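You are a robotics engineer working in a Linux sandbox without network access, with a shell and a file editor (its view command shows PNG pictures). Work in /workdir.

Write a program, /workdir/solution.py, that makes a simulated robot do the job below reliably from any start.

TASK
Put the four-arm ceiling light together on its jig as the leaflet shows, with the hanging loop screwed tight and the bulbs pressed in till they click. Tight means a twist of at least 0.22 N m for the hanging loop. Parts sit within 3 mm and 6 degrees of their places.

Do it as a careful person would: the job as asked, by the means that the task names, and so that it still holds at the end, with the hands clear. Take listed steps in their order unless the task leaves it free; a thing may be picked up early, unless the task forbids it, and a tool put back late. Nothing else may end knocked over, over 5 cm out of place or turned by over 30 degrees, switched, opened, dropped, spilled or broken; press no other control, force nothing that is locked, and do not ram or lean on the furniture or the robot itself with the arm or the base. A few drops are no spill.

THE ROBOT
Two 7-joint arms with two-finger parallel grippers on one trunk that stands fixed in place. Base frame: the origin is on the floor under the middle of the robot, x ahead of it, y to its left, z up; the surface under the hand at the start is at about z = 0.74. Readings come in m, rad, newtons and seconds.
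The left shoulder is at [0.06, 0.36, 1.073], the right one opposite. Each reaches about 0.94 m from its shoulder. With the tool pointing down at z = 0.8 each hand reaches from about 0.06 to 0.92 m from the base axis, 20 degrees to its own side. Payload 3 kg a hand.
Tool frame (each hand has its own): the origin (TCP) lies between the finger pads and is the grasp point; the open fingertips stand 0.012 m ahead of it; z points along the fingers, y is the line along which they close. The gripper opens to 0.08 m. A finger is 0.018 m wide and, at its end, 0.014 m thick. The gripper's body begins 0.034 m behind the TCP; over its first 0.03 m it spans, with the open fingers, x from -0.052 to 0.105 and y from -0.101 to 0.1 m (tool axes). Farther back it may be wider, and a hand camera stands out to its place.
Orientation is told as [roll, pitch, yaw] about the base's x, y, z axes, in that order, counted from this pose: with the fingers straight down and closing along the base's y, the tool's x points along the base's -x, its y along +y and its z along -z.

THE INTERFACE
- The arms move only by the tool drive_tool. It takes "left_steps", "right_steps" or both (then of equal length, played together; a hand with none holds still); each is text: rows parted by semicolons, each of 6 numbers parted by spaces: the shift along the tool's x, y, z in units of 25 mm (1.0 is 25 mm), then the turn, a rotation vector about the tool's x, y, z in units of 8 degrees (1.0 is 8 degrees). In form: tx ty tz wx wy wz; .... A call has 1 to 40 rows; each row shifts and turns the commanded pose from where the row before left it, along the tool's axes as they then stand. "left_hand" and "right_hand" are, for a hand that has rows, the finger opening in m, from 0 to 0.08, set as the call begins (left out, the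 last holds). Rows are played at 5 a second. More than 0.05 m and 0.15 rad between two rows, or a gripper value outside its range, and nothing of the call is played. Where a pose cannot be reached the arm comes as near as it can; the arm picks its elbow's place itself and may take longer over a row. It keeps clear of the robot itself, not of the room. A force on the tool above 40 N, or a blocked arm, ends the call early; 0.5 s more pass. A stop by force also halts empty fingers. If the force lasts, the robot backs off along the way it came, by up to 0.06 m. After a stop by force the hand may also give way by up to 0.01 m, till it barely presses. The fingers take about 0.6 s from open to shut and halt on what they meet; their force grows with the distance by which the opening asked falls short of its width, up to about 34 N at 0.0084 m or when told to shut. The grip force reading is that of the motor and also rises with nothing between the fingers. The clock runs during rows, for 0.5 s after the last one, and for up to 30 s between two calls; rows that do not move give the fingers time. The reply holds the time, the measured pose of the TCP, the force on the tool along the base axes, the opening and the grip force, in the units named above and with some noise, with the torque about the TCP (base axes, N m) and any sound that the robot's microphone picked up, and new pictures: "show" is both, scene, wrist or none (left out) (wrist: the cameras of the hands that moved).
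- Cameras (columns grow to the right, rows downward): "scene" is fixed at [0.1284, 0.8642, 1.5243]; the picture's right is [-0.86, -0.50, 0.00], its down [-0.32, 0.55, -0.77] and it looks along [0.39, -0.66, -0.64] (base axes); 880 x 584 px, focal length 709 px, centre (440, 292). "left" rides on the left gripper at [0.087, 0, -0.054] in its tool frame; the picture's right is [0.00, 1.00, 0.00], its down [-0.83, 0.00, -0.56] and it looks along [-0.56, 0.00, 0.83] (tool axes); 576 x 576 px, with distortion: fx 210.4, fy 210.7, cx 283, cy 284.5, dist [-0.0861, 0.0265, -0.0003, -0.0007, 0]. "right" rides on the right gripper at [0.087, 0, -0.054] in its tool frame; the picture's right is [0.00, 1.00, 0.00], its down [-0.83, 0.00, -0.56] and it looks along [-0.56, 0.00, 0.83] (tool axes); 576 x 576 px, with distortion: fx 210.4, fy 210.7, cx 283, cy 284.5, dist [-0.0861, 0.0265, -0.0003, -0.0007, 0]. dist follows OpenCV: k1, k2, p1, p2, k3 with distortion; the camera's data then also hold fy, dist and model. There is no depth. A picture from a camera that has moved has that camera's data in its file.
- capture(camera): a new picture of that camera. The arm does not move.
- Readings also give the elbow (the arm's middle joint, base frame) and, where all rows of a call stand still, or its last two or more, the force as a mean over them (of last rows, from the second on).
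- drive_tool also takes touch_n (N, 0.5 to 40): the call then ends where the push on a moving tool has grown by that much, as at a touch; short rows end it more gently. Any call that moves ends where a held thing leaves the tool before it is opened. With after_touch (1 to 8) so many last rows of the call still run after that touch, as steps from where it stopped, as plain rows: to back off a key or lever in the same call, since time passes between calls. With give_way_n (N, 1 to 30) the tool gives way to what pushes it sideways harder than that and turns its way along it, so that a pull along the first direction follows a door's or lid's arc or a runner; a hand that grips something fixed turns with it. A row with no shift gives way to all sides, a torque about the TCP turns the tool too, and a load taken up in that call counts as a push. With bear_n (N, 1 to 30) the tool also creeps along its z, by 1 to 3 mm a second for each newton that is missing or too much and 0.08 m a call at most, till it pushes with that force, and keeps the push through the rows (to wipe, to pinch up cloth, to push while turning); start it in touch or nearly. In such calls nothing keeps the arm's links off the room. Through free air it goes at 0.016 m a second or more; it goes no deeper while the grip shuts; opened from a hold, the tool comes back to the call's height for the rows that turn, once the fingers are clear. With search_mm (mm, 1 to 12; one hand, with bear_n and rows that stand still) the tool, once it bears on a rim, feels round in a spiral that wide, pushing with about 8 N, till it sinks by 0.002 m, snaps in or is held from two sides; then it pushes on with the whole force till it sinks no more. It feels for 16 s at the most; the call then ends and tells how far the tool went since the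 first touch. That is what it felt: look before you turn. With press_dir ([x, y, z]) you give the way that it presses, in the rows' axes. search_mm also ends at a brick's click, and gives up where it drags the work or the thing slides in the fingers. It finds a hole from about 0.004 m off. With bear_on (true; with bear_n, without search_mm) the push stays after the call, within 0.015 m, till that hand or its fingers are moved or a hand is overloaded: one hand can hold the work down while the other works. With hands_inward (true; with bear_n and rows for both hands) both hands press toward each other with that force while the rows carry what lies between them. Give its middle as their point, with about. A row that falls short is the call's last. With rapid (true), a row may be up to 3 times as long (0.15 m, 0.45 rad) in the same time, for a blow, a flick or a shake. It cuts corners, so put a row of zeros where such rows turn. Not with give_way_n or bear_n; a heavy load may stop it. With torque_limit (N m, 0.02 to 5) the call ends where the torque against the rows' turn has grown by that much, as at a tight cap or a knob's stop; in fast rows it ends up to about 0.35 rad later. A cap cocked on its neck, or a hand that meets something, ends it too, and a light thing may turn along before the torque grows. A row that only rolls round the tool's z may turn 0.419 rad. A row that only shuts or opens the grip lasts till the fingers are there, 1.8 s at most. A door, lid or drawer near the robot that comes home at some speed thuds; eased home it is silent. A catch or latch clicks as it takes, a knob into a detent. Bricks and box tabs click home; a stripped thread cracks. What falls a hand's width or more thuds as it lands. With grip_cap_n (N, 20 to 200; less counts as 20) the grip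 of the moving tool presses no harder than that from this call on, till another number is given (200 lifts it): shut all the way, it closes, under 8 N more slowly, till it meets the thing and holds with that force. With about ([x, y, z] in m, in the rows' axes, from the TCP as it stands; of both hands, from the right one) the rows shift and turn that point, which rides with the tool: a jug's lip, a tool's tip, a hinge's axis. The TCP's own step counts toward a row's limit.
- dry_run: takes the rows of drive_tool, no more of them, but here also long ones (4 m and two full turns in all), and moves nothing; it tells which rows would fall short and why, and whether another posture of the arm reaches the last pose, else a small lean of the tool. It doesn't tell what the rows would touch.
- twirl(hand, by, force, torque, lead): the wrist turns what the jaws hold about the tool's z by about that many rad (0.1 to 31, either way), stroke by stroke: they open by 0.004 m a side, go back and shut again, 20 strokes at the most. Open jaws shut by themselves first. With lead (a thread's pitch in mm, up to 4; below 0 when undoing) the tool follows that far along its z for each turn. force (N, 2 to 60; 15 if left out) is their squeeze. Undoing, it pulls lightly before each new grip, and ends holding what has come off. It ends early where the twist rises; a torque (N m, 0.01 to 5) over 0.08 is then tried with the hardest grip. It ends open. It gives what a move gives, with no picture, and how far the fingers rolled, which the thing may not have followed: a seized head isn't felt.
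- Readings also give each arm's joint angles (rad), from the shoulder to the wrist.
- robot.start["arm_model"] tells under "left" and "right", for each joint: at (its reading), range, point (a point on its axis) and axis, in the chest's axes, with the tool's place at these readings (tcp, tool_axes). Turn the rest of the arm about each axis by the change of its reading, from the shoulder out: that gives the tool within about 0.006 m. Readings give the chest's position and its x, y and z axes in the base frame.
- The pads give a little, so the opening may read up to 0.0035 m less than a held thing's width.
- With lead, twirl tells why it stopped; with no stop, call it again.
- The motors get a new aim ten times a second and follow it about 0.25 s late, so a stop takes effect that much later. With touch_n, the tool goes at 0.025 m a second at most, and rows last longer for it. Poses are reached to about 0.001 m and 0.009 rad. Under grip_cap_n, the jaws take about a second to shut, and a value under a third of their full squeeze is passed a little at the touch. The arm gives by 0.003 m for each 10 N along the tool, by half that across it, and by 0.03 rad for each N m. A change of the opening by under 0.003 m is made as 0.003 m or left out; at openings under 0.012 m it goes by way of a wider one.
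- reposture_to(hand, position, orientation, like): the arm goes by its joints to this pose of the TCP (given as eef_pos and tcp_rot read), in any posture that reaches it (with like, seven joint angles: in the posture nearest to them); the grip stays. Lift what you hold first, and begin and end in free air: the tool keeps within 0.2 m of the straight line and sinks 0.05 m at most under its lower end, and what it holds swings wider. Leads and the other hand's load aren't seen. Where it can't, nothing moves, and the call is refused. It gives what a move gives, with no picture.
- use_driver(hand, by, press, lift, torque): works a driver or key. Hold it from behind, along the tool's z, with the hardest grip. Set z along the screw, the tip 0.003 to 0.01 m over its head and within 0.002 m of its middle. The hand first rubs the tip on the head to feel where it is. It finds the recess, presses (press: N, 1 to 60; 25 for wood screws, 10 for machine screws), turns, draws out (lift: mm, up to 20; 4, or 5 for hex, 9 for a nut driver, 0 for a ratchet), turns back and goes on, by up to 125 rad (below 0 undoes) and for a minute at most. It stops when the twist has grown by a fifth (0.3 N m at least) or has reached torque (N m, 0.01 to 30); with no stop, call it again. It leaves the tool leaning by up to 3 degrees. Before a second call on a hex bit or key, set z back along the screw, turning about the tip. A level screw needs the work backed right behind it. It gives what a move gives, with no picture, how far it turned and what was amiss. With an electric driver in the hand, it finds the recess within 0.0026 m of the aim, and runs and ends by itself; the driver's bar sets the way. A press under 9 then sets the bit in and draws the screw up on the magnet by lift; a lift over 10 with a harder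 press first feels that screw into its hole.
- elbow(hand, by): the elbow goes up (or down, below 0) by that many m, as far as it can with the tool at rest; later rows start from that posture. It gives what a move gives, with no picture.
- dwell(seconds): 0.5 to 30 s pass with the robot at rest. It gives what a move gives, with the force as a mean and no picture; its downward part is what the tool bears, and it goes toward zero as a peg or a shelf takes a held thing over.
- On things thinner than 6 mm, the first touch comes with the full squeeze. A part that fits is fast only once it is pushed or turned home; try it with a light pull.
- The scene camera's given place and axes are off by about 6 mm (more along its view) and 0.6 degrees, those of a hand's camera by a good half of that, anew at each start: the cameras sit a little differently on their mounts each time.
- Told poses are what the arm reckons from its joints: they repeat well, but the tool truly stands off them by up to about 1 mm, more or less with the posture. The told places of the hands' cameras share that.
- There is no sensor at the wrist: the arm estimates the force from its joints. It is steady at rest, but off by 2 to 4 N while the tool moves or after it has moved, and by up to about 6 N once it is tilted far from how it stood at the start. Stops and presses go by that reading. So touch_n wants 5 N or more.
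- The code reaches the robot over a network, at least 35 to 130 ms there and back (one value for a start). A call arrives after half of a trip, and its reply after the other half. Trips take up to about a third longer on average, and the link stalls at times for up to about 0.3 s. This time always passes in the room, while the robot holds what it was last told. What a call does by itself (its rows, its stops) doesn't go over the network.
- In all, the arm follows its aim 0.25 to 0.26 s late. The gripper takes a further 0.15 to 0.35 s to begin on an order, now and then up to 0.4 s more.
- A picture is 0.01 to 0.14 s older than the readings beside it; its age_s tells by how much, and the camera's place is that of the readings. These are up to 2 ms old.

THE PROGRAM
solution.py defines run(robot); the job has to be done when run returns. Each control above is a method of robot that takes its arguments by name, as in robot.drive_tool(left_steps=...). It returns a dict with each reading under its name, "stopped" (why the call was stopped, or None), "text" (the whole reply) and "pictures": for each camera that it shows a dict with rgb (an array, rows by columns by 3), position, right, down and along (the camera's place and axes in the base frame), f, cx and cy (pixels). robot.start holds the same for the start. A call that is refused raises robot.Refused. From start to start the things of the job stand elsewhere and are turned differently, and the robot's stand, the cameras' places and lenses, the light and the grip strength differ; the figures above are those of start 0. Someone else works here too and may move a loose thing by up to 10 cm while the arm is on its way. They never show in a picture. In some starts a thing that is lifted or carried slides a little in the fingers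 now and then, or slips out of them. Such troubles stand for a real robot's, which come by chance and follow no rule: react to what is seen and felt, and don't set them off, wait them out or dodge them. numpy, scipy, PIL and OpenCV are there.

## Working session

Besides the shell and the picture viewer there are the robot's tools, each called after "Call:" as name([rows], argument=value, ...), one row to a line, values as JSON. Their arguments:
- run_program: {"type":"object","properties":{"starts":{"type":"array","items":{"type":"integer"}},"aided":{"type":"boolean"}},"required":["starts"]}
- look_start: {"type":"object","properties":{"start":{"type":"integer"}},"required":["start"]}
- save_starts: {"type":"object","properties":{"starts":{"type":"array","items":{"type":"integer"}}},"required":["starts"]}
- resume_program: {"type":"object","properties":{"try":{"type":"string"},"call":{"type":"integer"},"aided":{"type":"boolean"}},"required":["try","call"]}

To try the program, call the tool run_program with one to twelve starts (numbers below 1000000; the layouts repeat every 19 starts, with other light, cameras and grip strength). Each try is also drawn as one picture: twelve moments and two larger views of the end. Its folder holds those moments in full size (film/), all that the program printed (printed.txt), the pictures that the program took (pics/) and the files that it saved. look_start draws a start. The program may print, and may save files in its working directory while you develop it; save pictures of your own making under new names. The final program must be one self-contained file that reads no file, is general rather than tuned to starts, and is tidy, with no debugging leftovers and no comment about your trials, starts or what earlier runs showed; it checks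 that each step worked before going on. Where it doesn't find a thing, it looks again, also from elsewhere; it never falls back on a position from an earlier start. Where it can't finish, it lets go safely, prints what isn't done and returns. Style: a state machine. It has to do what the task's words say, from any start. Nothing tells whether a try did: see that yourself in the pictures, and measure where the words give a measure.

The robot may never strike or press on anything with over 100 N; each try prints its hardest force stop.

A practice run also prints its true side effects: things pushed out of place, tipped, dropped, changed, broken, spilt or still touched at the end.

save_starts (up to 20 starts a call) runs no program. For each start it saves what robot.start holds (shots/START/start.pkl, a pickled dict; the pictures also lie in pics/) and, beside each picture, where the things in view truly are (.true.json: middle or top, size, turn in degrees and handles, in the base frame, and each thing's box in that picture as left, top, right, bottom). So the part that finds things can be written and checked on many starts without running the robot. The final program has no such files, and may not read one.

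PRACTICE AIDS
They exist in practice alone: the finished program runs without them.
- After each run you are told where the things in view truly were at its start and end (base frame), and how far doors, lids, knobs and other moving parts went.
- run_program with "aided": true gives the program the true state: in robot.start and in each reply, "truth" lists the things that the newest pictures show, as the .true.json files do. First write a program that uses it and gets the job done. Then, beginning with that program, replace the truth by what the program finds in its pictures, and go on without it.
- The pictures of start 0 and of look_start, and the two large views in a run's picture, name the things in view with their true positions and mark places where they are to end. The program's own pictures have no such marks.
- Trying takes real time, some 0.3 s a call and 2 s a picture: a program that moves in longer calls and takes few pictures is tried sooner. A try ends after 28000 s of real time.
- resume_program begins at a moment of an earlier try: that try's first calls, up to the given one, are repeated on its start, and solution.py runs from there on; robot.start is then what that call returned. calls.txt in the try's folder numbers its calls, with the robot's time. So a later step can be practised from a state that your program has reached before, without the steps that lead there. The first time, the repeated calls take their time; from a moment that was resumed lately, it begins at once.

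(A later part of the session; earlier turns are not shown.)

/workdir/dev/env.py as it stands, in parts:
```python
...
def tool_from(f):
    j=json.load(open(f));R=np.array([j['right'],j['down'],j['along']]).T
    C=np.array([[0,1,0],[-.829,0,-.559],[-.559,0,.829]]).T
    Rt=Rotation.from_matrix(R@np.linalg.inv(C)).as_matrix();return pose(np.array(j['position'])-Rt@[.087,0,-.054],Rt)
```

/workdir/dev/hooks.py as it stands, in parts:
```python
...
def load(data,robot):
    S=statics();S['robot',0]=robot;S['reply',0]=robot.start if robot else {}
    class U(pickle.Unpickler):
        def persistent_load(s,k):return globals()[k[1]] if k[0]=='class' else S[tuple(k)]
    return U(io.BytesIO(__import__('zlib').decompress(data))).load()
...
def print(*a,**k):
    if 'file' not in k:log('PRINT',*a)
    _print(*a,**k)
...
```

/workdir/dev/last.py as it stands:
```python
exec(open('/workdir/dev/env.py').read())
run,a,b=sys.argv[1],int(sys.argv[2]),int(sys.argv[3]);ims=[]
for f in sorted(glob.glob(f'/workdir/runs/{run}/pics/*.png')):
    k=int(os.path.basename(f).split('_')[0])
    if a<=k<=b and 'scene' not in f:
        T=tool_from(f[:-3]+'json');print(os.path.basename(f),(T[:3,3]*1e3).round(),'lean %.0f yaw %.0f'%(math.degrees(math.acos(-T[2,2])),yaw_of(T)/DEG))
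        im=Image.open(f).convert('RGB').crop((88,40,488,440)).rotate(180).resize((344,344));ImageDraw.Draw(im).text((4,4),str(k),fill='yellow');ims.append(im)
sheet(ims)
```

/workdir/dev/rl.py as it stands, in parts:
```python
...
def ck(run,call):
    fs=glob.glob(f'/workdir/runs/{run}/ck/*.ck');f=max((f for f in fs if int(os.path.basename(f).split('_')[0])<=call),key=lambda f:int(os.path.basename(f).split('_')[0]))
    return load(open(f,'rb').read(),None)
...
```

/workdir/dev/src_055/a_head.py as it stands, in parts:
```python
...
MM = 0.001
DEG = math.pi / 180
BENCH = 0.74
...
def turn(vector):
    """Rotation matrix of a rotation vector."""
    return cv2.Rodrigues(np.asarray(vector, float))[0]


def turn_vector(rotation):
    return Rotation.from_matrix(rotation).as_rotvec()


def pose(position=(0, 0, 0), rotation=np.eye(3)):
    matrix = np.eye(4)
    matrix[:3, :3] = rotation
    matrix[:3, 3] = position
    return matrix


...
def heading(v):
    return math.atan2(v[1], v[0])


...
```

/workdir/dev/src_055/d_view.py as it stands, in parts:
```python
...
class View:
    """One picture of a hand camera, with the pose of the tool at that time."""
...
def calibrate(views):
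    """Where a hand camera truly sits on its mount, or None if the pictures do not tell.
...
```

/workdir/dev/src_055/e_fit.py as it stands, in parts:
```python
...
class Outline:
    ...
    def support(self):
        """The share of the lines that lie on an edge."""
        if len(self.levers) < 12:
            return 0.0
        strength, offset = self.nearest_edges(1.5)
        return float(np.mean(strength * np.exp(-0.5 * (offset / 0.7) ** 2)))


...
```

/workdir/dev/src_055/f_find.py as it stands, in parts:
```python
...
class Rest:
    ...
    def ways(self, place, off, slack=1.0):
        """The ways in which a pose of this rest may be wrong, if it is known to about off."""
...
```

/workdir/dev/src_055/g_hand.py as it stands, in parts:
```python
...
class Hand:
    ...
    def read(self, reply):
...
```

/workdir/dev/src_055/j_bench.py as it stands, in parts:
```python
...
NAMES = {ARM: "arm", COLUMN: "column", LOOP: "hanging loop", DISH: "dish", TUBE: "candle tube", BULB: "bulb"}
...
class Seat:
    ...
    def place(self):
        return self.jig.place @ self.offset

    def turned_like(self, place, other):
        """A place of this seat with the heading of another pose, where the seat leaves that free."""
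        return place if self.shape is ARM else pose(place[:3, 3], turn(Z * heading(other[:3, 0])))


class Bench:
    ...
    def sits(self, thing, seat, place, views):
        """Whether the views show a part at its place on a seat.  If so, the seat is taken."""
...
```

```bash
cd /workdir; cat src/e_fit.py; sed -n 1,120p src/d_view.py; cat dev/y6.py; cat dev/y8.py
```

```text
# ------------------------------------------------- measuring by the outline

def shifts(*vectors):
    """Ways in which a pose may be off: one row (shift, turn about the origin) for each."""
    return [np.r_[v, 0, 0, 0] for v in vectors]


def turns(pivot, *vectors):
    return [np.r_[np.cross(pivot, v), v] for v in vectors]


def moved(matrix, twist):
    pivot = matrix[:3, 3]
    return shifted(turned_about(matrix, twist[3:], pivot), twist[:3] + np.cross(twist[3:], pivot))


class Outline:
    """The lines of a shape in some views, and the edges that the pictures have near them.

    For a carried shape the pose is told in the tool frame."""

    STEP = 0.25     # pixels between the samples across a line

    def __init__(self, shape, place, views, others=(), carried=False):
        self.sights = []
        for view in views:
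            carrier = view.tool if carried else np.eye(4)
            frame = carrier @ place
            away = np.linalg.norm(apply(frame, shape.middle) - view.eye)
            points, tangents = shape.outline(apply(inverse(frame), view.eye), np.clip(away / 110, MM, 3 * MM))
            points, tangents = apply(frame, points), tangents @ frame[:3, :3].T
            seen = view.shows(view.project(points))
            for other, other_place in others:
                back = inverse(other_place)
                seen[seen] = ~other.hides(apply(back, points[seen]), apply(back, view.eye), 0.3 * MM)
            if seen.any():
                points, uv = points[seen], view.project(points[seen])
                along = unit(view.project(points + tangents[seen] * 1e-4) - uv)
                across = along[:, ::-1] * [1, -1]
                gain = np.stack([((view.project(points + axis * 1e-5) - uv) * across).sum(1) / 1e-5
                                 for axis in carrier[:3, :3].T], 1)
                lever = np.c_[gain, np.cross(apply(inverse(carrier), points), gain)]
                self.sights.append((view, uv, along, across, lever))
        self.levers = np.vstack([np.zeros((0, 6))] + [sight[-1] for sight in self.sights])

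    def edges(self, reach):
        """For each sample, the strength (0 to 1) of the edges at each offset, and their exact offsets."""
        ticks = np.arange(-round(reach / self.STEP) - 3, round(reach / self.STEP) + 4) * self.STEP
        strengths, offsets = [], []
        for view, uv, along, across, _ in self.sights:
            spots = uv[:, None] + ticks[:, None] * across[:, None]
            before, middle, after = (sample(view.rgb, spots + k * along[:, None], cv2.INTER_CUBIC).astype(np.float32)
                                     for k in (-0.9, 0, 0.9))
            colour = (before + middle + after) / 3
            rise = np.linalg.norm(colour[:, 4:] - colour[:, :-4], axis=-1)
            slant = np.linalg.norm(after - before, axis=-1)[:, 3:-3] / 1.8
            faint = 4 + 0.07 * colour.mean(-1)[:, 3:-3]
            low, top, high = rise[:, :-2], rise[:, 1:-1], rise[:, 2:]
            peak = (top >= low) & (top > high) & view.shows(spots[:, 3:-3])
            strengths.append(peak * top ** 2 / (top ** 2 + faint ** 2 + 2 * slant ** 2))
            offsets.append(ticks[3:-3] + self.STEP * peak * 0.5 * (low - high) / np.minimum(low + high - 2 * top, -1e-6))
        return np.vstack(strengths), np.vstack(offsets)

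    def best_match(self, ways):
        """The amounts of the given ways of moving that bring most lines onto edges."""
        slopes = self.levers @ ways.T
        reach = float(np.clip(2.2 * np.percentile(np.linalg.norm(slopes, axis=1), 90), 2, 24))
        strength, _ = self.edges(reach)
        rows, middle = np.arange(len(slopes)), strength.shape[1] // 2
        chance = np.random.default_rng(0)
        tries, scatter = np.zeros((1, len(ways))), 1.1
        for width in (max(reach / 6, 1.0), max(reach / 12, 0.8), 0.7, 0.6):
            wide = cv2.GaussianBlur(strength.astype(np.float32), (0, 1), width / self.STEP) * width / self.STEP * 2.5
            wide = np.pad(np.minimum(wide, 1), ((0, 0), (1, 1)))
            tries = np.repeat(tries, 600 // len(tries), 0)
            tries = tries + scatter * chance.standard_normal(tries.shape)
            columns = np.clip(np.rint(tries @ slopes.T / self.STEP) + middle + 1, 0, wide.shape[1] - 1).astype(int)
            scores = wide[rows, columns].mean(1) - 0.006 * (tries ** 2).sum(1)
            tries, scatter = tries[np.argsort(-scores)[:12]], scatter * 0.35
        return tries[0]

    def nearest_edges(self, reach):
        strength, offset = self.edges(reach)
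        chosen = np.arange(len(offset)), (strength * np.exp(-0.5 * (offset / (0.6 * reach)) ** 2)).argmax(1)
        return strength[chosen], offset[chosen]

    def support(self):
        """The share of the lines that lie on an edge."""
        if len(self.levers) < 12:
            return 0.0
        strength, offset = self.nearest_edges(1.5)
        return float(np.mean(strength * np.exp(-0.5 * (offset / 0.7) ** 2)))


def measure(shape, place, views, ways, others=(), carried=False):
    """Fits a pose to the pictures.  Returns it with the share of the outline that agrees."""
    ways, gone = np.array(ways), np.zeros(len(ways))
    for reach in (None, 2.5, 1.5, 1.5):
        outline = Outline(shape, place, views, others, carried)
        if len(outline.levers) < 12:
            return place, 0.0
        if reach is None:
            step = outline.best_match(ways)
        else:
            slopes, step = outline.levers @ ways.T, np.zeros(len(ways))
            strength, offset = outline.nearest_edges(reach)
            for _ in range(6):
                weight = strength / (1 + ((offset - slopes @ step) / (0.3 * reach)) ** 2)
                step = np.linalg.solve(slopes.T @ (slopes * weight[:, None]) + 1.5 * np.eye(len(ways)),
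                                       slopes.T @ (weight * offset) - 1.5 * gone)
        place, gone = moved(place, step @ ways), gone + step
    return place, Outline(shape, place, views, others, carried).support()


# ---------------------------------------------------------------- pictures

FAR = np.float32(9)


def sigmoid(x):
    return 0.5 + 0.5 * np.tanh(0.5 * x)


def blur(image, sigma):
    return cv2.GaussianBlur(image, (0, 0), sigma)


def sample(image, uv, how=cv2.INTER_LINEAR):
    """The image at any array of (column, row) positions."""
    flat = uv.reshape(-1, 2)
    padded = np.zeros((len(flat) // 1024 + 1, 1024, 2), np.float32)
    padded.reshape(-1, 2)[:len(flat)] = flat
    values = cv2.remap(image, padded, None, how, borderMode=cv2.BORDER_CONSTANT)
    return values.reshape(-1, *image.shape[2:])[:len(flat)].reshape(*uv.shape[:-1], *image.shape[2:])


class View:
    """One picture of a hand camera, with the pose of the tool at that time."""

    def __init__(self, picture, tool, opening, mount):
        self.rgb = np.asarray(picture["rgb"], np.uint8)
        left, _, right = np.linalg.svd(np.array([picture[k] for k in ("right", "down", "along")]).T)
        self.told = pose(picture["position"], left @ right)
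        self.focal = np.array([picture["f"], picture.get("fy", picture["f"])])
        self.centre = np.array([picture["cx"], picture["cy"]])
        self.lens = np.array(picture.get("dist", np.zeros(5)), float)
        self.tool, self.opening = tool, opening
        self.remount(mount)

    def remount(self, mount):
        """Corrects the camera's told place by the calibration of its mount."""
        self.frame = self.told @ mount
        self.eye = self.frame[:3, 3]
        self.clear = self.past_the_hand()

    def project(self, points):
        q = (points - self.eye.astype(points.dtype)) @ self.frame[:3, :3].astype(points.dtype)
        depth = np.maximum(q[..., 2], 1e-3)
        x, y = q[..., 0] / depth, q[..., 1] / depth
        k1, k2, p1, p2, k3 = self.lens.tolist()
        r2 = np.minimum(x * x + y * y, 6)
        gain = 1 + r2 * (k1 + r2 * (k2 + r2 * k3))
        u = x * gain + 2 * p1 * x * y + p2 * (r2 + 2 * x * x)
        v = y * gain + 2 * p2 * x * y + p1 * (r2 + 2 * y * y)
        return np.stack([u * float(self.focal[0]) + float(self.centre[0]),
                         v * float(self.focal[1]) + float(self.centre[1])], -1)

    def rays(self, uv):
        camera = np.array([[self.focal[0], 0, self.centre[0]], [0, self.focal[1], self.centre[1]], [0, 0, 1]])
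        flat = cv2.undistortPointsIter(uv.reshape(-1, 1, 2).astype(float), camera, self.lens, None, None,
                                       (cv2.TERM_CRITERIA_COUNT, 25, 0))[:, 0]
        return unit(np.c_[flat, np.ones(len(flat))] @ self.frame[:3, :3].T).reshape(*uv.shape[:-1], 3)

    def past_the_hand(self):
        """Mask of the pixels that the hand itself leaves free."""
        height, width = self.rgb.shape[:2]
        edge = self.project(apply(self.tool, np.array([[0.029, y, -0.032] for y in np.linspace(-0.1, 0.1, 21)])))
        hand = np.zeros((height, width), np.uint8)
        cv2.fillPoly(hand, [np.int32(np.vstack([edge, [[2 * width, 2 * height], [-width, 2 * height]]]))], 1)
        hand[:2], hand[:, :2], hand[:, -2:] = 1, 1, 1
        for finger in self.project(apply(self.tool, finger_sections(self.opening))):
            for corners in np.concatenate([finger[:-1], finger[1:]], 1):
                cv2.fillConvexPoly(hand, cv2.convexHull(np.int32(np.round(corners))), 1)
        return 1 - cv2.dilate(hand, np.ones((3, 3)))

    def shows(self, uv):
        return sample(self.clear, uv, cv2.INTER_NEAREST) > 0

    def free_depth(self, things, alike=(BRASS, BLACK, PALE, WOOD), margin=2.5 * MM):
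        """How far each pixel sees before it meets one of the things; 0 on the hand and on the colours given."""
        depth = self.clear.astype(np.float32) * FAR
        for thing in things:
            points = apply(thing.place, thing.shape.points)
            away, uv = np.linalg.norm(points - self.eye, axis=1), np.rint(self.project(points)).astype(int)
            inside = ((uv >= 0) & (uv < depth.shape[::-1])).all(1)
            if inside.any():
                size = min(15, math.ceil(margin * self.focal[0] / away.mean()))
                reach = np.where(np.isin(thing.shape.colours, alike), 0, away + 2 * margin).astype(np.float32)
                dots = np.full_like(depth, FAR)
                np.minimum.at(dots, (uv[inside, 1], uv[inside, 0]), reach[inside])
                depth = np.minimum(depth, cv2.erode(dots, np.ones((2 * size + 1,) * 2)))
        return depth

    def against_bench(self):
        """Brightness, redness and yellowness of each pixel against the bare bench round it."""
        logs = np.log(blur(self.rgb.astype(np.float32), 0.7) + 6)
        red, green, blue = cv2.split(logs)
        tones = cv2.merge([(red + green) / 2, red - green, green - blue])
        small = np.ascontiguousarray(tones[2::4, 2::4])
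        rows, columns = np.mgrid[2:tones.shape[0]:4, 2:tones.shape[1]:4]
        ray = self.rays(np.stack([columns, rows], -1))
        spot = self.eye + ray * ((BENCH - self.eye[2]) / np.minimum(ray[..., 2], -1e-3))[..., None]
        over = (self.clear[2::4, 2::4] > 0) & (np.abs(spot[..., 0] - 0.62) < 0.34) & (np.abs(spot[..., 1]) < 0.7)
        wooden = over & (small[..., 1] + small[..., 2] > 0.3)
        known = small[wooden] if wooden.sum() > 50 else small.reshape(-1, 3)
        usual = np.median(known[known[:, 0] >= np.percentile(known[:, 0], 30)], 0)
        bench = np.broadcast_to(usual, small.shape)
        for _ in range(3):
            off = (small - bench) / np.float32([0.45, 0.05, 0.08])
            weight = np.exp(-0.5 * (off * off).sum(-1, keepdims=True)) * self.clear[2::4, 2::4, None]
            bench = (blur(small * weight, 7) + 0.02 * usual) / (blur(weight, 7)[..., None] + 0.02)
        return tones - cv2.resize(bench, tones.shape[1::-1])

    def colours(self):
        """How surely (0 to 255) each pixel is brass, black, pale, or of any colour but that of wood."""
        bright, red, yellow = cv2.split(self.against_bench())
        brass = sigmoid((yellow - 0.8 * red - 0.1) / 0.02)
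        black = sigmoid((-bright - 0.62) / 0.08)
        grey = sigmoid((-yellow - red - 0.09) / 0.02)
        foreign = np.maximum.reduce([grey, sigmoid((red - 0.3) / 0.02), brass * sigmoid((bright + 0.9) / 0.08)])
        return np.uint8(cv2.merge([brass, black, grey * (1 - brass) * (1 - black), foreign]) * 255)
exec(open('/workdir/dev/rl.py').read())
R=collections.defaultdict(list)
for d in sorted(glob.glob('runs/05[23]_start*')):
    run=d.split('/')[1]
    if run.endswith('153'):continue
    f=open(d+'/looks.pkl','rb');T={}
    while True:
        try:r=pickle.load(f)
        except EOFError:break
        T[r['call']]=r['truth']
    job,state,call=ck(run,10**5);b=job.bench
    c=b.jig.place[:3,3];hub=np.array([round(c[0]/.05)*.05,round((c[1]-.03)/.05)*.05+.03])
    line=f'{run} {state.name} jig err {(c[:2]-hub)*1e3} yaw {heading(b.jig.place[:3,0])/DEG%90-45:5.2f} |'
    for s in b.seats[6:]:
        name={DISH:'dish',TUBE:'tube',BULB:'bulb'}[s.shape];tr=None
        for k in sorted(T)[-5:]:
            for t in T[k]:
                if name in t['name'] and t['centre'][2]>.8 and np.linalg.norm(np.array(t['centre'][:2])-s.place[:2,3])<.01:tr=np.array(t['centre'][:2])
        if tr is None:continue
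        a=round((heading(s.under.place[:3,0])-math.pi/4)/(math.pi/2))*math.pi/2+math.pi/4;u=level(a)[:2];v=level(a+math.pi/2)[:2]
        true=tr-(hub+.115*u);meas=(s.part.place-s.place)[:2,3]
        R[name].append([true@v,meas@v,true@u,meas@u,(s.part.place[:2,3]-tr)@v])
        if name=='dish':line+=f' {true@v*1e3:4.1f}/{meas@v*1e3:4.1f}'
    print(line)
for n,r in R.items():
    r=np.array(r)*1e3;print(n,len(r),'true across',r[:,0].mean().round(2),'across err',(r[:,1]-r[:,0]).mean().round(2),(r[:,1]-r[:,0]).std().round(2),'radial true',r[:,2].mean().round(2),'err',(r[:,3]-r[:,2]).mean().round(2),(r[:,3]-r[:,2]).std().round(2),'abs across err',r[:,4].mean().round(2),r[:,4].std().round(2))
import glob,re,collections,numpy as np
np.set_printoptions(precision=1,suppress=True,linewidth=200)
R=collections.defaultdict(list)
for f in sorted(glob.glob('runs/049_start*/log.txt')+glob.glob('runs/05[23]_start*/log.txt')):
    L=open(f).read().split('\n');cur=None
    for l in L:
        if 'MOVE' in l:
            cur=None
            if 'BULB' in l and 'SEAT' in l:
                p=re.search(r'pitch (\d+)',l)[1];cur=dict(f=f.split('/')[1],call=l[1:5],holds=[],gaps=[],xy=[],click=False);R[p].append(cur)
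        elif cur is not None:
            m=re.search(r'hold (\w+) sup (\S+) moved \[(.*?)\] \[(.*?)\](?: ERR \[(.*?)\] tilt (\S+))?',l)
            if m:cur['holds'].append((float(m[2]),np.array(m[3].split(),float),np.array(m[4].split(),float),m[6]))
            m=re.search(r'lower gap (\S+) xy \[(.*?)\].*stop',l)
            if m:cur['gaps'].append(float(m[1]));cur['xy'].append(np.array(m[2].split(),float))
            if 'RELEASE' in l:cur=None
for p,r in R.items():
    tot=np.array([sum(h[2][1] for h in c['holds']) for c in r if c['holds']]);mv=np.array([sum(h[1] for h in c['holds']) for c in r if c['holds']])
    print('pitch',p,len(r),'turn',tot.mean().round(1),tot.std().round(1),'moved',mv.mean(0),mv.std(0),'rim',sum(len(c['gaps'])>1 for c in r))
    for c in r:
        if p=='35' or len(c['gaps'])>1 or abs(sum(h[2][1] for h in c['holds']))>4:print('  ',c['f'],c['call'],[(h[0],h[1][[0,2]].tolist(),float(h[2][1]),h[3]) for h in c['holds']],c['gaps'])
```

```bash
cd /workdir; python dev/last.py 055_start171 583 999; ls runs/055_start171/pics | tail -4; ls runs/055_start171/pics | head -40 | grep png | tr '\n' ' '; cat runs/055_start171/pics/583_left.json
```

```text
583_left.png [745. 105. 969.] lean 0 yaw -210
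585_left.png [736. 164. 970.] lean 0 yaw -135
587_left.png [702. 299. 931.] lean 0 yaw -90
589_left.png [583. 248. 930.] lean 0 yaw -45
591_left.png [668.  95. 971.] lean 0 yaw 45
593_left.png [618.  49. 916.] lean 0 yaw -165
604_left.png [745. 104. 970.] lean 0 yaw -210
606_left.png [737. 164. 970.] lean 0 yaw -135
608_left.png [702. 297. 930.] lean 0 yaw -90
610_left.png [583. 249. 930.] lean 0 yaw -45
612_left.png [667.  95. 970.] lean 0 yaw 45
615_left.png [782. 208. 918.] lean 1 yaw -150
624_left.png [746. 104. 970.] lean 1 yaw -210
626_left.png [737. 164. 970.] lean 0 yaw -135
628_left.png [702. 297. 930.] lean 0 yaw -90
630_left.png [582. 249. 930.] lean 1 yaw -45
633_left.png [667.  94. 971.] lean 0 yaw 45
635_left.png [784.  49. 918.] lean 1 yaw 15
645_left.png [745. 104. 969.] lean 0 yaw -210
647_left.png [737. 164. 971.] lean 0 yaw -135
649_left.png [702. 299. 930.] lean 0 yaw -90
651_left.png [583. 248. 931.] lean 0 yaw -45
653_left.png [668.  95. 971.] lean 0 yaw 45
651_left.json
651_left.png
653_left.json
653_left.png
000_left.png 000_right.png 000_scene.png 008_left.png 011_left.png 014_left.png 017_left.png 021_left.png 024_left.png 028_left.png 031_left.png 039_right.png 042_right.png 045_right.png 047_right.png 052_right.png 055_right.png 059_right.png 062_right.png 066_right.png {"position": [0.8202, 0.0608, 1.0232], "right": [-0.5006, -0.8656, -0.0039], "down": [-0.719, 0.4134, 0.5587], "along": [-0.482, 0.2825, -0.8294], "f": 210.4, "cx": 283.0, "cy": 284.5, "fy": 210.7, "dist": [-0.0861, 0.0265, -0.0003, -0.0007, 0], "model": "radial", "age_s": 0.032}
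```

```bash
cd /workdir; cat > dev/z1.py <<'E'
exec(open('/workdir/dev/rl.py').read())
run=sys.argv[1];groups=eval(sys.argv[2]);hub=np.array(eval(sys.argv[3]))
d=f'/workdir/runs/{run}/pics/'
def V(k,side,mount):
    f=d+f'{k:03d}_{side}.json';j=json.load(open(f))
    return View(dict(j,rgb=np.array(Image.open(f[:-4]+'png').convert('RGB'))),tool_from(f),0.08,mount)
side=sys.argv[4]
ks=sorted(int(os.path.basename(f).split('_')[0]) for f in glob.glob(d+f'*_{side}.png'))[1:9]
mount=calibrate([V(k,side,np.eye(4)) for k in ks]);print('mount',mount[:3,3]*1e3,np.degrees(turn_vector(mount[:3,:3])))
job,state,call=ck('053_start152',10**5);b=job.bench
old=b.jig.place.copy();new=pose(np.r_[hub,BENCH],turn(Z*math.pi/4))
b.things=[b.jig]+[s.part for s in b.seats];b.jig.place=new
for s in b.seats:s.part.place=s.turned_like(s.place,s.part.place)
for g in groups:
    views=[V(k,side,mount) for k in g]
    sup=b.support(b.jig,views,b.jig.rest.ways(b.jig.place,MM))
    print('jig',(b.jig.place[:3,3]-np.r_[hub,BENCH])*1e3,round(heading(b.jig.place[:3,0])/DEG,2),round(sup,2))
    for s in b.seats:
        if not b.sits(s.part,s,s.turned_like(s.place,s.part.place),views):print('not',NAMES[s.shape])
    for a in b.seats[:4]:
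        print('  ',a.place[:2,3]*1e3,'across',np.array([(x.part.place-x.place)[:3,3]@a.place[:3,1]*1e3 for x in [a]+[x for x in b.seats if x.under is a]]),'radial',np.array([(x.part.place-x.place)[:3,3]@a.place[:3,0]*1e3 for x in b.seats if x.under is a]),'dish abs',[x.part.place[:2,3]*1e3 for x in b.seats if x.under is a][0])
E
python dev/z1.py 055_start171 "[[583,585,587,589,591],[604,606,608,610,612],[624,626,628,630,633],[645,647,649,651,653]]" "[0.70,0.13]" left
```

```text
mount [-0.1  1.3 -6.5] [ 0.3 -0.3 -0.2]
jig [ 1.8 -0.8  0. ] 45.1 0.54
   [783.  210.7] across [-1.5 -2.6 -2.2 -1.6] radial [-0.5 -0.  -0.4] dish abs [784.4 208.4]
   [620.3 210.4] across [-0.7 -1.3 -1.2 -1. ] radial [-0.5  0.2 -0.3] dish abs [621.7 211. ]
   [620.6  47.8] across [-1.6 -2.2 -1.9 -2.1] radial [-0.5 -0.2 -0.3] dish abs [619.4  49.7]
   [783.2  48. ] across [0.5 0.9 1.5 0.7] radial [-0.3 -0.5 -0.3] dish abs [783.6  48.9]
jig [ 1.8 -0.9  0. ] 45.12 0.53
   [783.  210.6] across [-1.2 -2.3 -1.6 -1.1] radial [-0.7 -0.1 -0.5] dish abs [784.1 208.4]
   [620.4 210.2] across [-0.4 -0.9 -1.  -0.6] radial [-0.6 -0.  -0.3] dish abs [621.4 210.4]
   [620.7  47.6] across [1.5 1.2 1.4 0.9] radial [-0.4 -0.1 -0.2] dish abs [621.8  47.1]
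   [783.3  47.9] across [0.9 1.2 1.5 0.8] radial [-0.6 -0.8 -0.6] dish abs [783.8  49.3]
jig [ 1.9 -0.7  0. ] 45.06 0.54
   [783.1 210.7] across [-0.6 -1.4 -0.2 -0.3] radial [-0.5 -0.1 -0.5] dish abs [783.7 209.3]
   [620.5 210.5] across [-0.2 -1.  -1.  -0.5] radial [-0.7  0.  -0.3] dish abs [621.6 210.7]
   [620.6  47.9] across [1.4 1.5 1.1 1. ] radial [-0.2  0.3 -0.1] dish abs [621.8  47. ]
   [783.3  48. ] across [0.5 1.2 2.  0.7] radial [-0.4 -0.5 -0.2] dish abs [783.9  49.2]
jig [ 1.9 -0.9  0. ] 45.1 0.55
   [783.  210.5] across [-0.4 -1.6 -0.2 -0.3] radial [-0.5 -0.3 -0.5] dish abs [783.8 209. ]
   [620.4 210.2] across [-0.6 -0.9 -1.  -0.7] radial [-0.6  0.1 -0.3] dish abs [621.5 210.5]
   [620.7  47.6] across [0.5 1.4 1.2 1. ] radial [-0.4  0.3 -0.2] dish abs [622.   46.9]
   [783.3  47.9] across [-0.6 -0.5  0.3 -0.7] radial [-0.5 -0.6 -0.2] dish abs [782.6  47.9]
```

```bash
cd /workdir; for f in runs/05[0-4]_start*/log.txt; do if grep -q TRUE_UP $f; then echo "== $f"; awk '/INSPECT$/{p=1} p' $f | grep -E "askew 1|askew 2|creep|grip w" | sed -E 's/array//g; s/ +/ /g' | awk '!s[$0]++' | cut -c1-230; fi; done | head -120
```

```text
== runs/050_start131/log.txt
[ 575 1689] NOTE askew 2.2 [(([620.4, 214.2]), ([-2.1, -2.1, 0. ]))] | 45:-1.0,-1.8,-0.9 135:-3.3,-2.8,-2.6 -135:-1.5,-1.7,-1.5 -45:-1.7,-0.8,-1.5
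[ 580 1709] grip w 22.9
[ 588 1718] NOTE creep left [0. 0.4] aim-tool [-3. 3.] F [ 3.7 -6. 1.6]
[ 601 1766] NOTE askew 2.2 [] | 45:-1.0,-1.6,-1.0 135:-1.7,-1.1,-1.2 -135:-1.3,-1.5,-1.2 -45:-1.5,-0.6,-1.4
== runs/051_start131/log.txt
[ 575 1689] NOTE askew 1.0 [(([781.4, 211.6]), ([-0.8, 0.8, 0. ])), (([620.5, 214.1]), ([-2.1, -2.1, 0. ])), (([617.2, 51. ]), ([ 1.1, -1.1, 0. ])), (([779.2, 49.1]), ([0.9, 0.9, 0. ]))] | 45:-0.8,-1.6,-0.9 135:-3.4,-2.9,-2.6 -135
[ 580 1707] grip w 22.9
[ 583 1710] NOTE creep by 2.2 aim-tool [-1.3 0.3] F [5.6 1.7 1.5]
[ 598 1762] NOTE askew 1.0 [(([781.6, 211.4]), ([-0.9, 0.9, 0. ])), (([619.1, 212.9]), ([-0.8, -0.8, 0. ])), (([617.3, 50.7]), ([ 0.9, -0.9, 0. ])), (([779.3, 48.7]), ([1., 1., 0.]))] | 45:-1.0,-1.6,-1.1 135:-1.4,-0.8,-1.0 -135:-1
[ 604 1789] grip w 22.9
[ 606 1791] NOTE creep by 1.3 aim-tool [0.7 0. ] F [0.2 0.3 1. ]
[ 621 1839] NOTE askew 1.0 [(([781.5, 211.9]), ([-0.8, 0.8, 0. ])), (([618.9, 213.2]), ([-0.7, -0.7, 0. ])), (([617.3, 50.8]), ([ 0.8, -0.8, 0. ])), (([780.8, 50.4]), ([-0.5, -0.5, -0. ]))] | 45:-0.9,-1.7,-0.7 135:-1.5,-0.8,-0.9 -
[ 626 1861] grip w 22.9
[ 628 1863] NOTE creep by 1.2 aim-tool [0.4 0.1] F [0.6 3.2 1. ]
[ 643 1912] NOTE askew 1.0 [(([781.6, 211.5]), ([-0.9, 0.9, 0. ])), (([619.2, 212.9]), ([-0.8, -0.8, 0. ])), (([780.9, 50.4]), ([-0.6, -0.6, -0. ]))] | 45:-1.1,-1.8,-1.1 135:-1.4,-0.8,-1.0 -135:0.3,0.2,-0.0 -45:0.6,1.4,0.5
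[ 652 1968] grip w 22.9
[ 654 1971] NOTE creep by 1.6 aim-tool [-0.7 0.6] F [ 2.9 -2.4 0.7]
[ 668 2011] NOTE askew 1.0 [(([619.4, 212. ]), ([-0.7, -0.7, 0. ])), (([782.9, 49.6]), ([-0.7, -0.7, -0. ]))] | 45:0.4,-0.2,0.4 135:-1.5,-0.9,-0.6 -135:-0.2,0.2,0.7 -45:0.7,1.6,0.9
[ 673 2036] grip w 22.9
[ 675 2038] NOTE creep by 0.9 aim-tool [-0.9 -0.5] F [2.8 0.9 1.7]
[ 690 2086] NOTE askew 1.0 [(([619.5, 212.1]), ([-0.6, -0.6, 0. ]))] | 45:0.6,0.3,0.2 135:-1.5,-0.8,-0.4 -135:-0.1,-0.3,0.6 -45:-0.9,0.4,0.2
== runs/052_start140/log.txt
[ 566 1698] NOTE askew 1.6 [(([570.6, 61.9]), ([-0.8, -0.8, 0. ])), (([ 731. , -102.6]), ([0.6, 0.6, 0. ]))] | 45:-1.4,-0.7,0.0 135:-2.0,-0.5,-0.8 -135:-0.5,-0.2,0.6 -45:-0.5,-0.4,-1.7
[ 571 1721] grip w 22.9
[ 572 1722] NOTE creep by 1.0 aim-tool [ 0.5 -0.1] F [ 1.6 -0.1 0.1]
[ 584 1757] NOTE askew 1.6 [(([ 731. , -102.6]), ([0.6, 0.6, 0. ]))] | 45:-1.3,-0.7,0.0 135:-1.0,0.1,-0.1 -135:-0.4,-0.4,0.3 -45:-0.4,-0.4,-1.6
[ 590 1783] grip w 23.2
[ 592 1785] NOTE creep by 1.0 aim-tool [-0. 0.5] F [-3. -3.2 1.9]
[ 604 1818] NOTE askew 1.6 [] | 45:-1.3,-0.8,0.1 135:-1.0,0.4,0.1 -135:-0.4,-0.4,0.4 -45:0.6,0.6,-0.7
== runs/052_start141/log.txt
[ 620 1965] NOTE askew 1.6 [(([831.5, 109.9]), ([-1. , 1.1, 0. ])), (([669.8, 111.8]), ([-0.8, -0.8, 0. ]))] | 45:-1.9,-1.3,-1.3 135:-1.8,-0.5,-1.0 -135:-1.3,-0.8,-1.3 -45:-0.5,-0.7,-0.5
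[ 626 1988] grip w 22.9
[ 628 1991] NOTE creep by 1.4 aim-tool [0.5 0.5] F [ 3.7 -3.8 0.2]
[ 640 2029] NOTE askew 1.6 [(([669.6, 111.8]), ([-0.8, -0.8, 0. ]))] | 45:-0.2,0.4,0.2 135:-1.9,-0.5,-1.0 -135:-1.3,-0.8,-1.2 -45:-0.6,-0.7,-0.6
[ 646 2054] grip w 22.9
[ 649 2058] NOTE creep by 0.3 aim-tool [ 0.1 -0.4] F [1.8 0.6 1. ]
[ 661 2100] NOTE askew 1.6 [(([668.1, -49.9]), ([ 0.8, -0.8, 0. ]))] | 45:-0.3,0.3,0.2 135:-1.2,0.3,-0.4 -135:-1.4,-0.8,-1.1 -45:-0.4,-0.6,-0.4
[ 666 2120] grip w 23.5
[ 669 2124] NOTE creep by 1.2 aim-tool [ 0.7 -0.3] F [-1.3 0.2 3.7]
[ 681 2163] NOTE askew 1.6 [] | 45:-0.1,0.5,0.3 135:-1.0,0.1,-0.6 -135:0.4,0.7,0.1 -45:-0.5,-0.6,-0.6
== runs/052_start142/log.txt
[ 572 1719] NOTE askew 1.6 [(([569.8, 61.3]), ([-0.9, -0.9, 0. ])), (([ 568.1, -100. ]), ([ 1.4, -1.4, 0. ]))] | 45:-0.8,-1.2,-1.2 135:-1.2,-1.6,-1.0 -135:-1.8,-2.4,-1.7 -45:0.7,0.3,0.4
[ 577 1736] grip w 22.6
[ 580 1740] NOTE creep by 1.8 aim-tool [-0.2 -0.1] F [-0.8 3. 1.4]
[ 593 1784] NOTE askew 1.6 [] | 45:-0.8,-0.9,-1.0 135:-1.2,-1.4,-0.9 -135:1.0,0.5,1.0 -45:0.9,0.4,0.6
== runs/052_start143/log.txt
[ 607 1871] NOTE askew 1.6 [(([620.5, 11.6]), ([-1.2, -1.2, 0. ]))] | 45:-1.4,-0.8,-1.0 135:-2.3,-1.2,-1.5 -135:-0.2,-0.3,-0.5 -45:-1.3,-1.1,-0.4
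[ 613 1898] grip w 22.7
[ 615 1901] NOTE creep by 1.9 aim-tool [ 0.2 -0.4] F [ 0.9 2. -0.2]
[ 627 1943] NOTE askew 1.6 [] | 45:-1.2,-0.6,-0.9 135:0.7,1.4,0.4 -135:0.0,-0.1,-0.6 -45:-1.2,-1.1,-0.4
== runs/052_start144/log.txt
[ 674 1997] NOTE askew 1.6 [(([730.6, 58.3]), ([-0.9, 0.9, 0. ])), (([ 568.5, -101.4]), ([ 1.5, -1.5, 0. ])), (([ 730.8, -103.4]), ([0.5, 0.5, 0. ]))] | 45:-2.8,-1.0,0.2 135:-1.4,-1.3,-0.7 -135:-3.0,-1.8,-1.6 -45:-1.7,-0.2,-0.4
[ 679 2013] grip w 23.4
[ 682 2017] NOTE creep by 1.4 aim-tool [0.9 0.4] F [-3.4 -1.2 0.9]
[ 695 2062] NOTE askew 1.6 [(([731.2, 58.1]), ([-0.7, 0.7, 0. ])), (([ 569.4, -103.2]), ([ 0.4, -0.4, 0. ]))] | 45:-2.6,-0.5,0.1 135:-1.3,-1.1,-0.2 -135:-1.5,-0.1,0.1 -45:-0.6,0.3,0.6
[ 700 2080] grip w 23.1
[ 701 2082] NOTE creep by 1.1 aim-tool [-0.3 -0.1] F [ 2.6 -4.7 1.8]
[ 713 2125] NOTE askew 1.6 [(([ 569.3, -103.2]), ([ 0.3, -0.3, 0. ]))] | 45:-0.4,1.2,1.4 135:-1.0,-1.1,-0.2 -135:-1.4,-0.1,0.1 -45:-0.5,0.4,0.5
[ 718 2140] grip w 23.4
[ 720 2143] NOTE creep by 0.4 aim-tool [ 1. -0.2] F [-1.1 0.8 1.4]
[ 733 2187] NOTE askew 1.6 [(([730.2, 59.1]), ([ 0.7, -0.7, -0. ]))] | 45:-0.5,1.6,2.0 135:-1.0,-0.6,-0.1 -135:-0.5,0.5,0.4 -45:-0.3,0.8,0.5
[ 738 2206] grip w 22.8
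[ 741 2209] NOTE creep by 0.3 aim-tool [-0.5 -0.3] F [-2.8 0.4 2.3]
[ 753 2251] NOTE askew 1.6 [(([ 569.5, -103.7]), ([ 0.1, -0.1, 0. ]))] | 45:-1.0,0.6,1.0 135:-1.3,-1.2,-0.2 -135:-1.1,0.5,0.2 -45:-0.4,0.3,0.2
[ 758 2266] grip w 23.1
[ 758 2266] NOTE creep by -0.2 aim-tool [-0.2 0.3] F [-0.6 -2. 1.3]
[ 771 2312] NOTE askew 1.6 [(([ 569.3, -103.3]), ([ 0.6, -0.6, 0. ]))] | 45:-1.0,1.1,1.3 135:-1.0,-1.0,-0.2 -135:-1.8,-0.4,-0.3 -45:-0.4,0.4,0.3
== runs/052_start145/log.txt
[ 581 1749] NOTE askew 1.6 [(([732.6, 59.9]), ([-1., 1., 0.])), (([570.3, 61.5]), ([-1., -1., 0.])), (([ 569. , -100.1]), ([ 1.2, -1.2, 0. ]))] | 45:-1.7,-1.6,-1.1 135:-1.7,-1.2,-1.3 -135:-2.0,-1.5,-1.4 -45:-0.8,-0.7,-1.1
[ 586 1768] grip w 22.9
[ 588 1770] NOTE creep by 1.5 aim-tool [0.8 0.2] F [-1.8 0.5 -1.3]
[ 601 1814] NOTE askew 1.6 [(([732.3, 59.9]), ([-1., 1., 0.]))] | 45:-1.7,-1.5,-1.0 135:-1.6,-1.1,-1.4 -135:-0.5,0.1,-0.3 -45:-1.0,-0.9,-1.0
[ 607 1838] grip w 22.9
[ 610 1842] NOTE creep by 1.4 aim-tool [-0.2 0.2] F [ 0.4 -4.2 -0.1]
[ 622 1879] NOTE askew 1.6 [] | 45:0.4,0.6,0.8 135:-1.5,-1.0,-1.1 -135:-0.1,0.3,-0.0 -45:-0.7,-0.7,-0.8
== runs/052_start147/log.txt
[ 664 2065] NOTE askew 1.6 [(([570.8, 112.1]), ([-1.4, -1.4, 0. ]))] | 45:-1.0,-0.8,-0.6 135:-2.4,-1.8,-1.8 -135:-0.6,-0.6,-0.2 -45:-0.6,-0.3,-0.8
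[ 670 2089] grip w 23.0
[ 673 2092] NOTE creep by 2.4 aim-tool [-0.1 -0.6] F [0.3 1.5 0.8]
[ 685 2130] NOTE askew 1.6 [] | 45:-0.7,-0.6,-0.4 135:-0.3,0.4,0.8 -135:-0.8,-1.1,-0.6 -45:-0.6,-0.4,-0.8
== runs/052_start148/log.txt
[ 555 1662] NOTE askew 1.6 [(([781.1, 209.5]), ([-1., 1., 0.])), (([618.4, 48.7]), ([ 0.6, -0.6, 0. ]))] | 45:-1.9,-1.1,-1.1 135:0.2,0.3,-0.3 -135:-0.7,-1.6,-0.4 -45:-0.4,-0.9,-0.3
[ 561 1688] grip w 22.9
[ 563 1690] NOTE creep by 1.3 aim-tool [-0.4 0.5] F [ 2.8 -1.4 -0.7]
[ 575 1724] NOTE askew 1.6 [(([618.2, 48.6]), ([ 0.7, -0.7, 0. ]))] | 45:-0.8,0.2,0.1 135:0.3,0.2,-0.4 -135:-0.5,-1.8,-0.6 -45:-0.5,-0.9,-0.5
[ 580 1746] grip w 23.6
[ 582 1749] NOTE creep by 1.3 aim-tool [ 0.8 -0.8] F [ 1.1 4.3 -2.8]
[ 594 1784] NOTE askew 1.6 [] | 45:-0.8,0.2,0.1 135:0.2,0.1,-0.5 -135:0.8,-0.2,0.8 -45:-0.3,-0.8,-0.3
== runs/052_start149/log.txt
[ 682 2058] NOTE askew 1.6 [(([732.4, 160.8]), ([-0.9, 0.9, 0. ])), (([570.8, 163. ]), ([-1.7, -1.7, 0. ]))] | 45:-1.8,-1.4,-0.6 135:-2.7,-2.6,-2.1 -135:-1.3,-0.4,-0.8 -45:0.5,0.3,0.3
[ 688 2085] grip w 22.8
[ 691 2089] NOTE creep by 2.2 aim-tool [-0.3 0.2] F [0.9 2.3 2. ]
[ 703 2125] NOTE askew 1.6 [(([732.5, 160.7]), ([-0.9, 0.9, 0. ]))] | 45:-1.8,-1.3,-0.8 135:-0.4,-0.2,0.1 -135:-1.1,-0.2,-0.7 -45:0.6,0.5,0.4
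[ 709 2152] grip w 22.8
[ 711 2154] NOTE creep by 1.2 aim-tool [0.1 0.5] F [3.9 1.4 1.9]
[ 723 2187] NOTE askew 1.6 [] | 45:-0.6,-0.3,-0.2 135:-0.2,-0.2,0.2 -135:-1.2,-0.3,-0.7 -45:0.5,0.4,0.1
== runs/052_start150/log.txt
[ 728 2272] NOTE askew 1.6 [(([618.5, 211.8]), ([-0.7, -0.7, 0. ]))] | 45:-0.5,-1.5,-0.6 135:-1.2,-0.9,-1.0 -135:-1.3,-1.1,-0.6 -45:0.3,0.7,-0.1
[ 733 2292] grip w 22.4
[ 735 2294] NOTE creep by 1.1 aim-tool [ 0.1 -0.2] F [ 0.9 3.7 -1.7]
[ 748 2340] NOTE askew 1.6 [] | 45:-0.4,-1.2,-0.3 135:1.1,1.4,0.9 -135:-1.0,-0.9,-0.5 -45:0.2,0.8,-0.1
== runs/052_start151/log.txt
[ 547 1675] NOTE askew 1.6 [(([782.6, 110.4]), ([-1., 1., 0.])), (([620.6, 111.8]), ([-1.2, -1.2, 0. ])), (([618.4, -49.6]), ([ 1.7, -1.7, 0. ])), (([782.1, -50.6]), ([-0.9, -0.9, -0. ]))] | 45:-1.6,-1.8,-0.9 135:-2.4,-1.7,-1.1 -1
[ 552 1695] grip w 22.7
[ 555 1698] NOTE creep by 2.0 aim-tool [0.8 0.4] F [-2.8 -0.3 -0.1]
[ 568 1745] NOTE askew 1.6 [(([620.6, 111.6]), ([-1.1, -1.1, 0. ])), (([782.1, -50.3]), ([-0.9, -0.9, -0. ]))] | 45:-1.4,-1.5,-0.6 135:-2.2,-1.5,-0.9 -135:-0.9,0.0,-0.0 -45:2.2,1.3,0.6
[ 573 1766] grip w 22.7
[ 576 1770] NOTE creep by 1.3 aim-tool [-0.3 0.1] F [ 3.1 0.1 -0.6]
[ 589 1818] NOTE askew 1.6 [(([782.2, -50.5]), ([-1., -1., -0.]))] | 45:-1.3,-1.5,-0.7 135:-0.1,0.5,0.6 -135:-0.6,0.3,0.2 -45:2.3,1.3,0.7
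[ 595 1844] grip w 22.7
[ 597 1847] NOTE creep by 1.4 aim-tool [-1.1 0.1] F [ 3. 0.9 -0.1]
[ 609 1886] NOTE askew 1.6 [(([782.4, 110.3]), ([-0.9, 0.9, 0. ]))] | 45:-1.5,-1.6,-0.6 135:-0.4,0.4,0.7 -135:-0.8,0.1,0.1 -45:0.2,-0.4,-1.1
[ 614 1909] grip w 22.7
[ 616 1911] NOTE creep by 1.5 aim-tool [-0.6 0.9] F [-2.5 -3.5 -0.2]
[ 628 1954] NOTE askew 1.6 [] | 45:0.3,0.1,0.7 135:-0.1,0.4,0.7 -135:-0.8,0.0,0.1 -45:0.5,-0.3,-0.9
== runs/053_start154/log.txt
[ 611 1820] NOTE askew 2.0 [(([784., 51.]), ([-2., -2., -0.]))] | 45:-1.1,-1.0,-0.5 135:-1.8,-1.6,-1.3 -135:-1.5,-0.8,-0.6 -45:3.0,3.1,2.5
[ 616 1844] grip w 22.8
[ 619 1848] NOTE creep by 2.5 aim-tool [-0.6 -0.2] F [ 3.9 -1.3 0.1]
```

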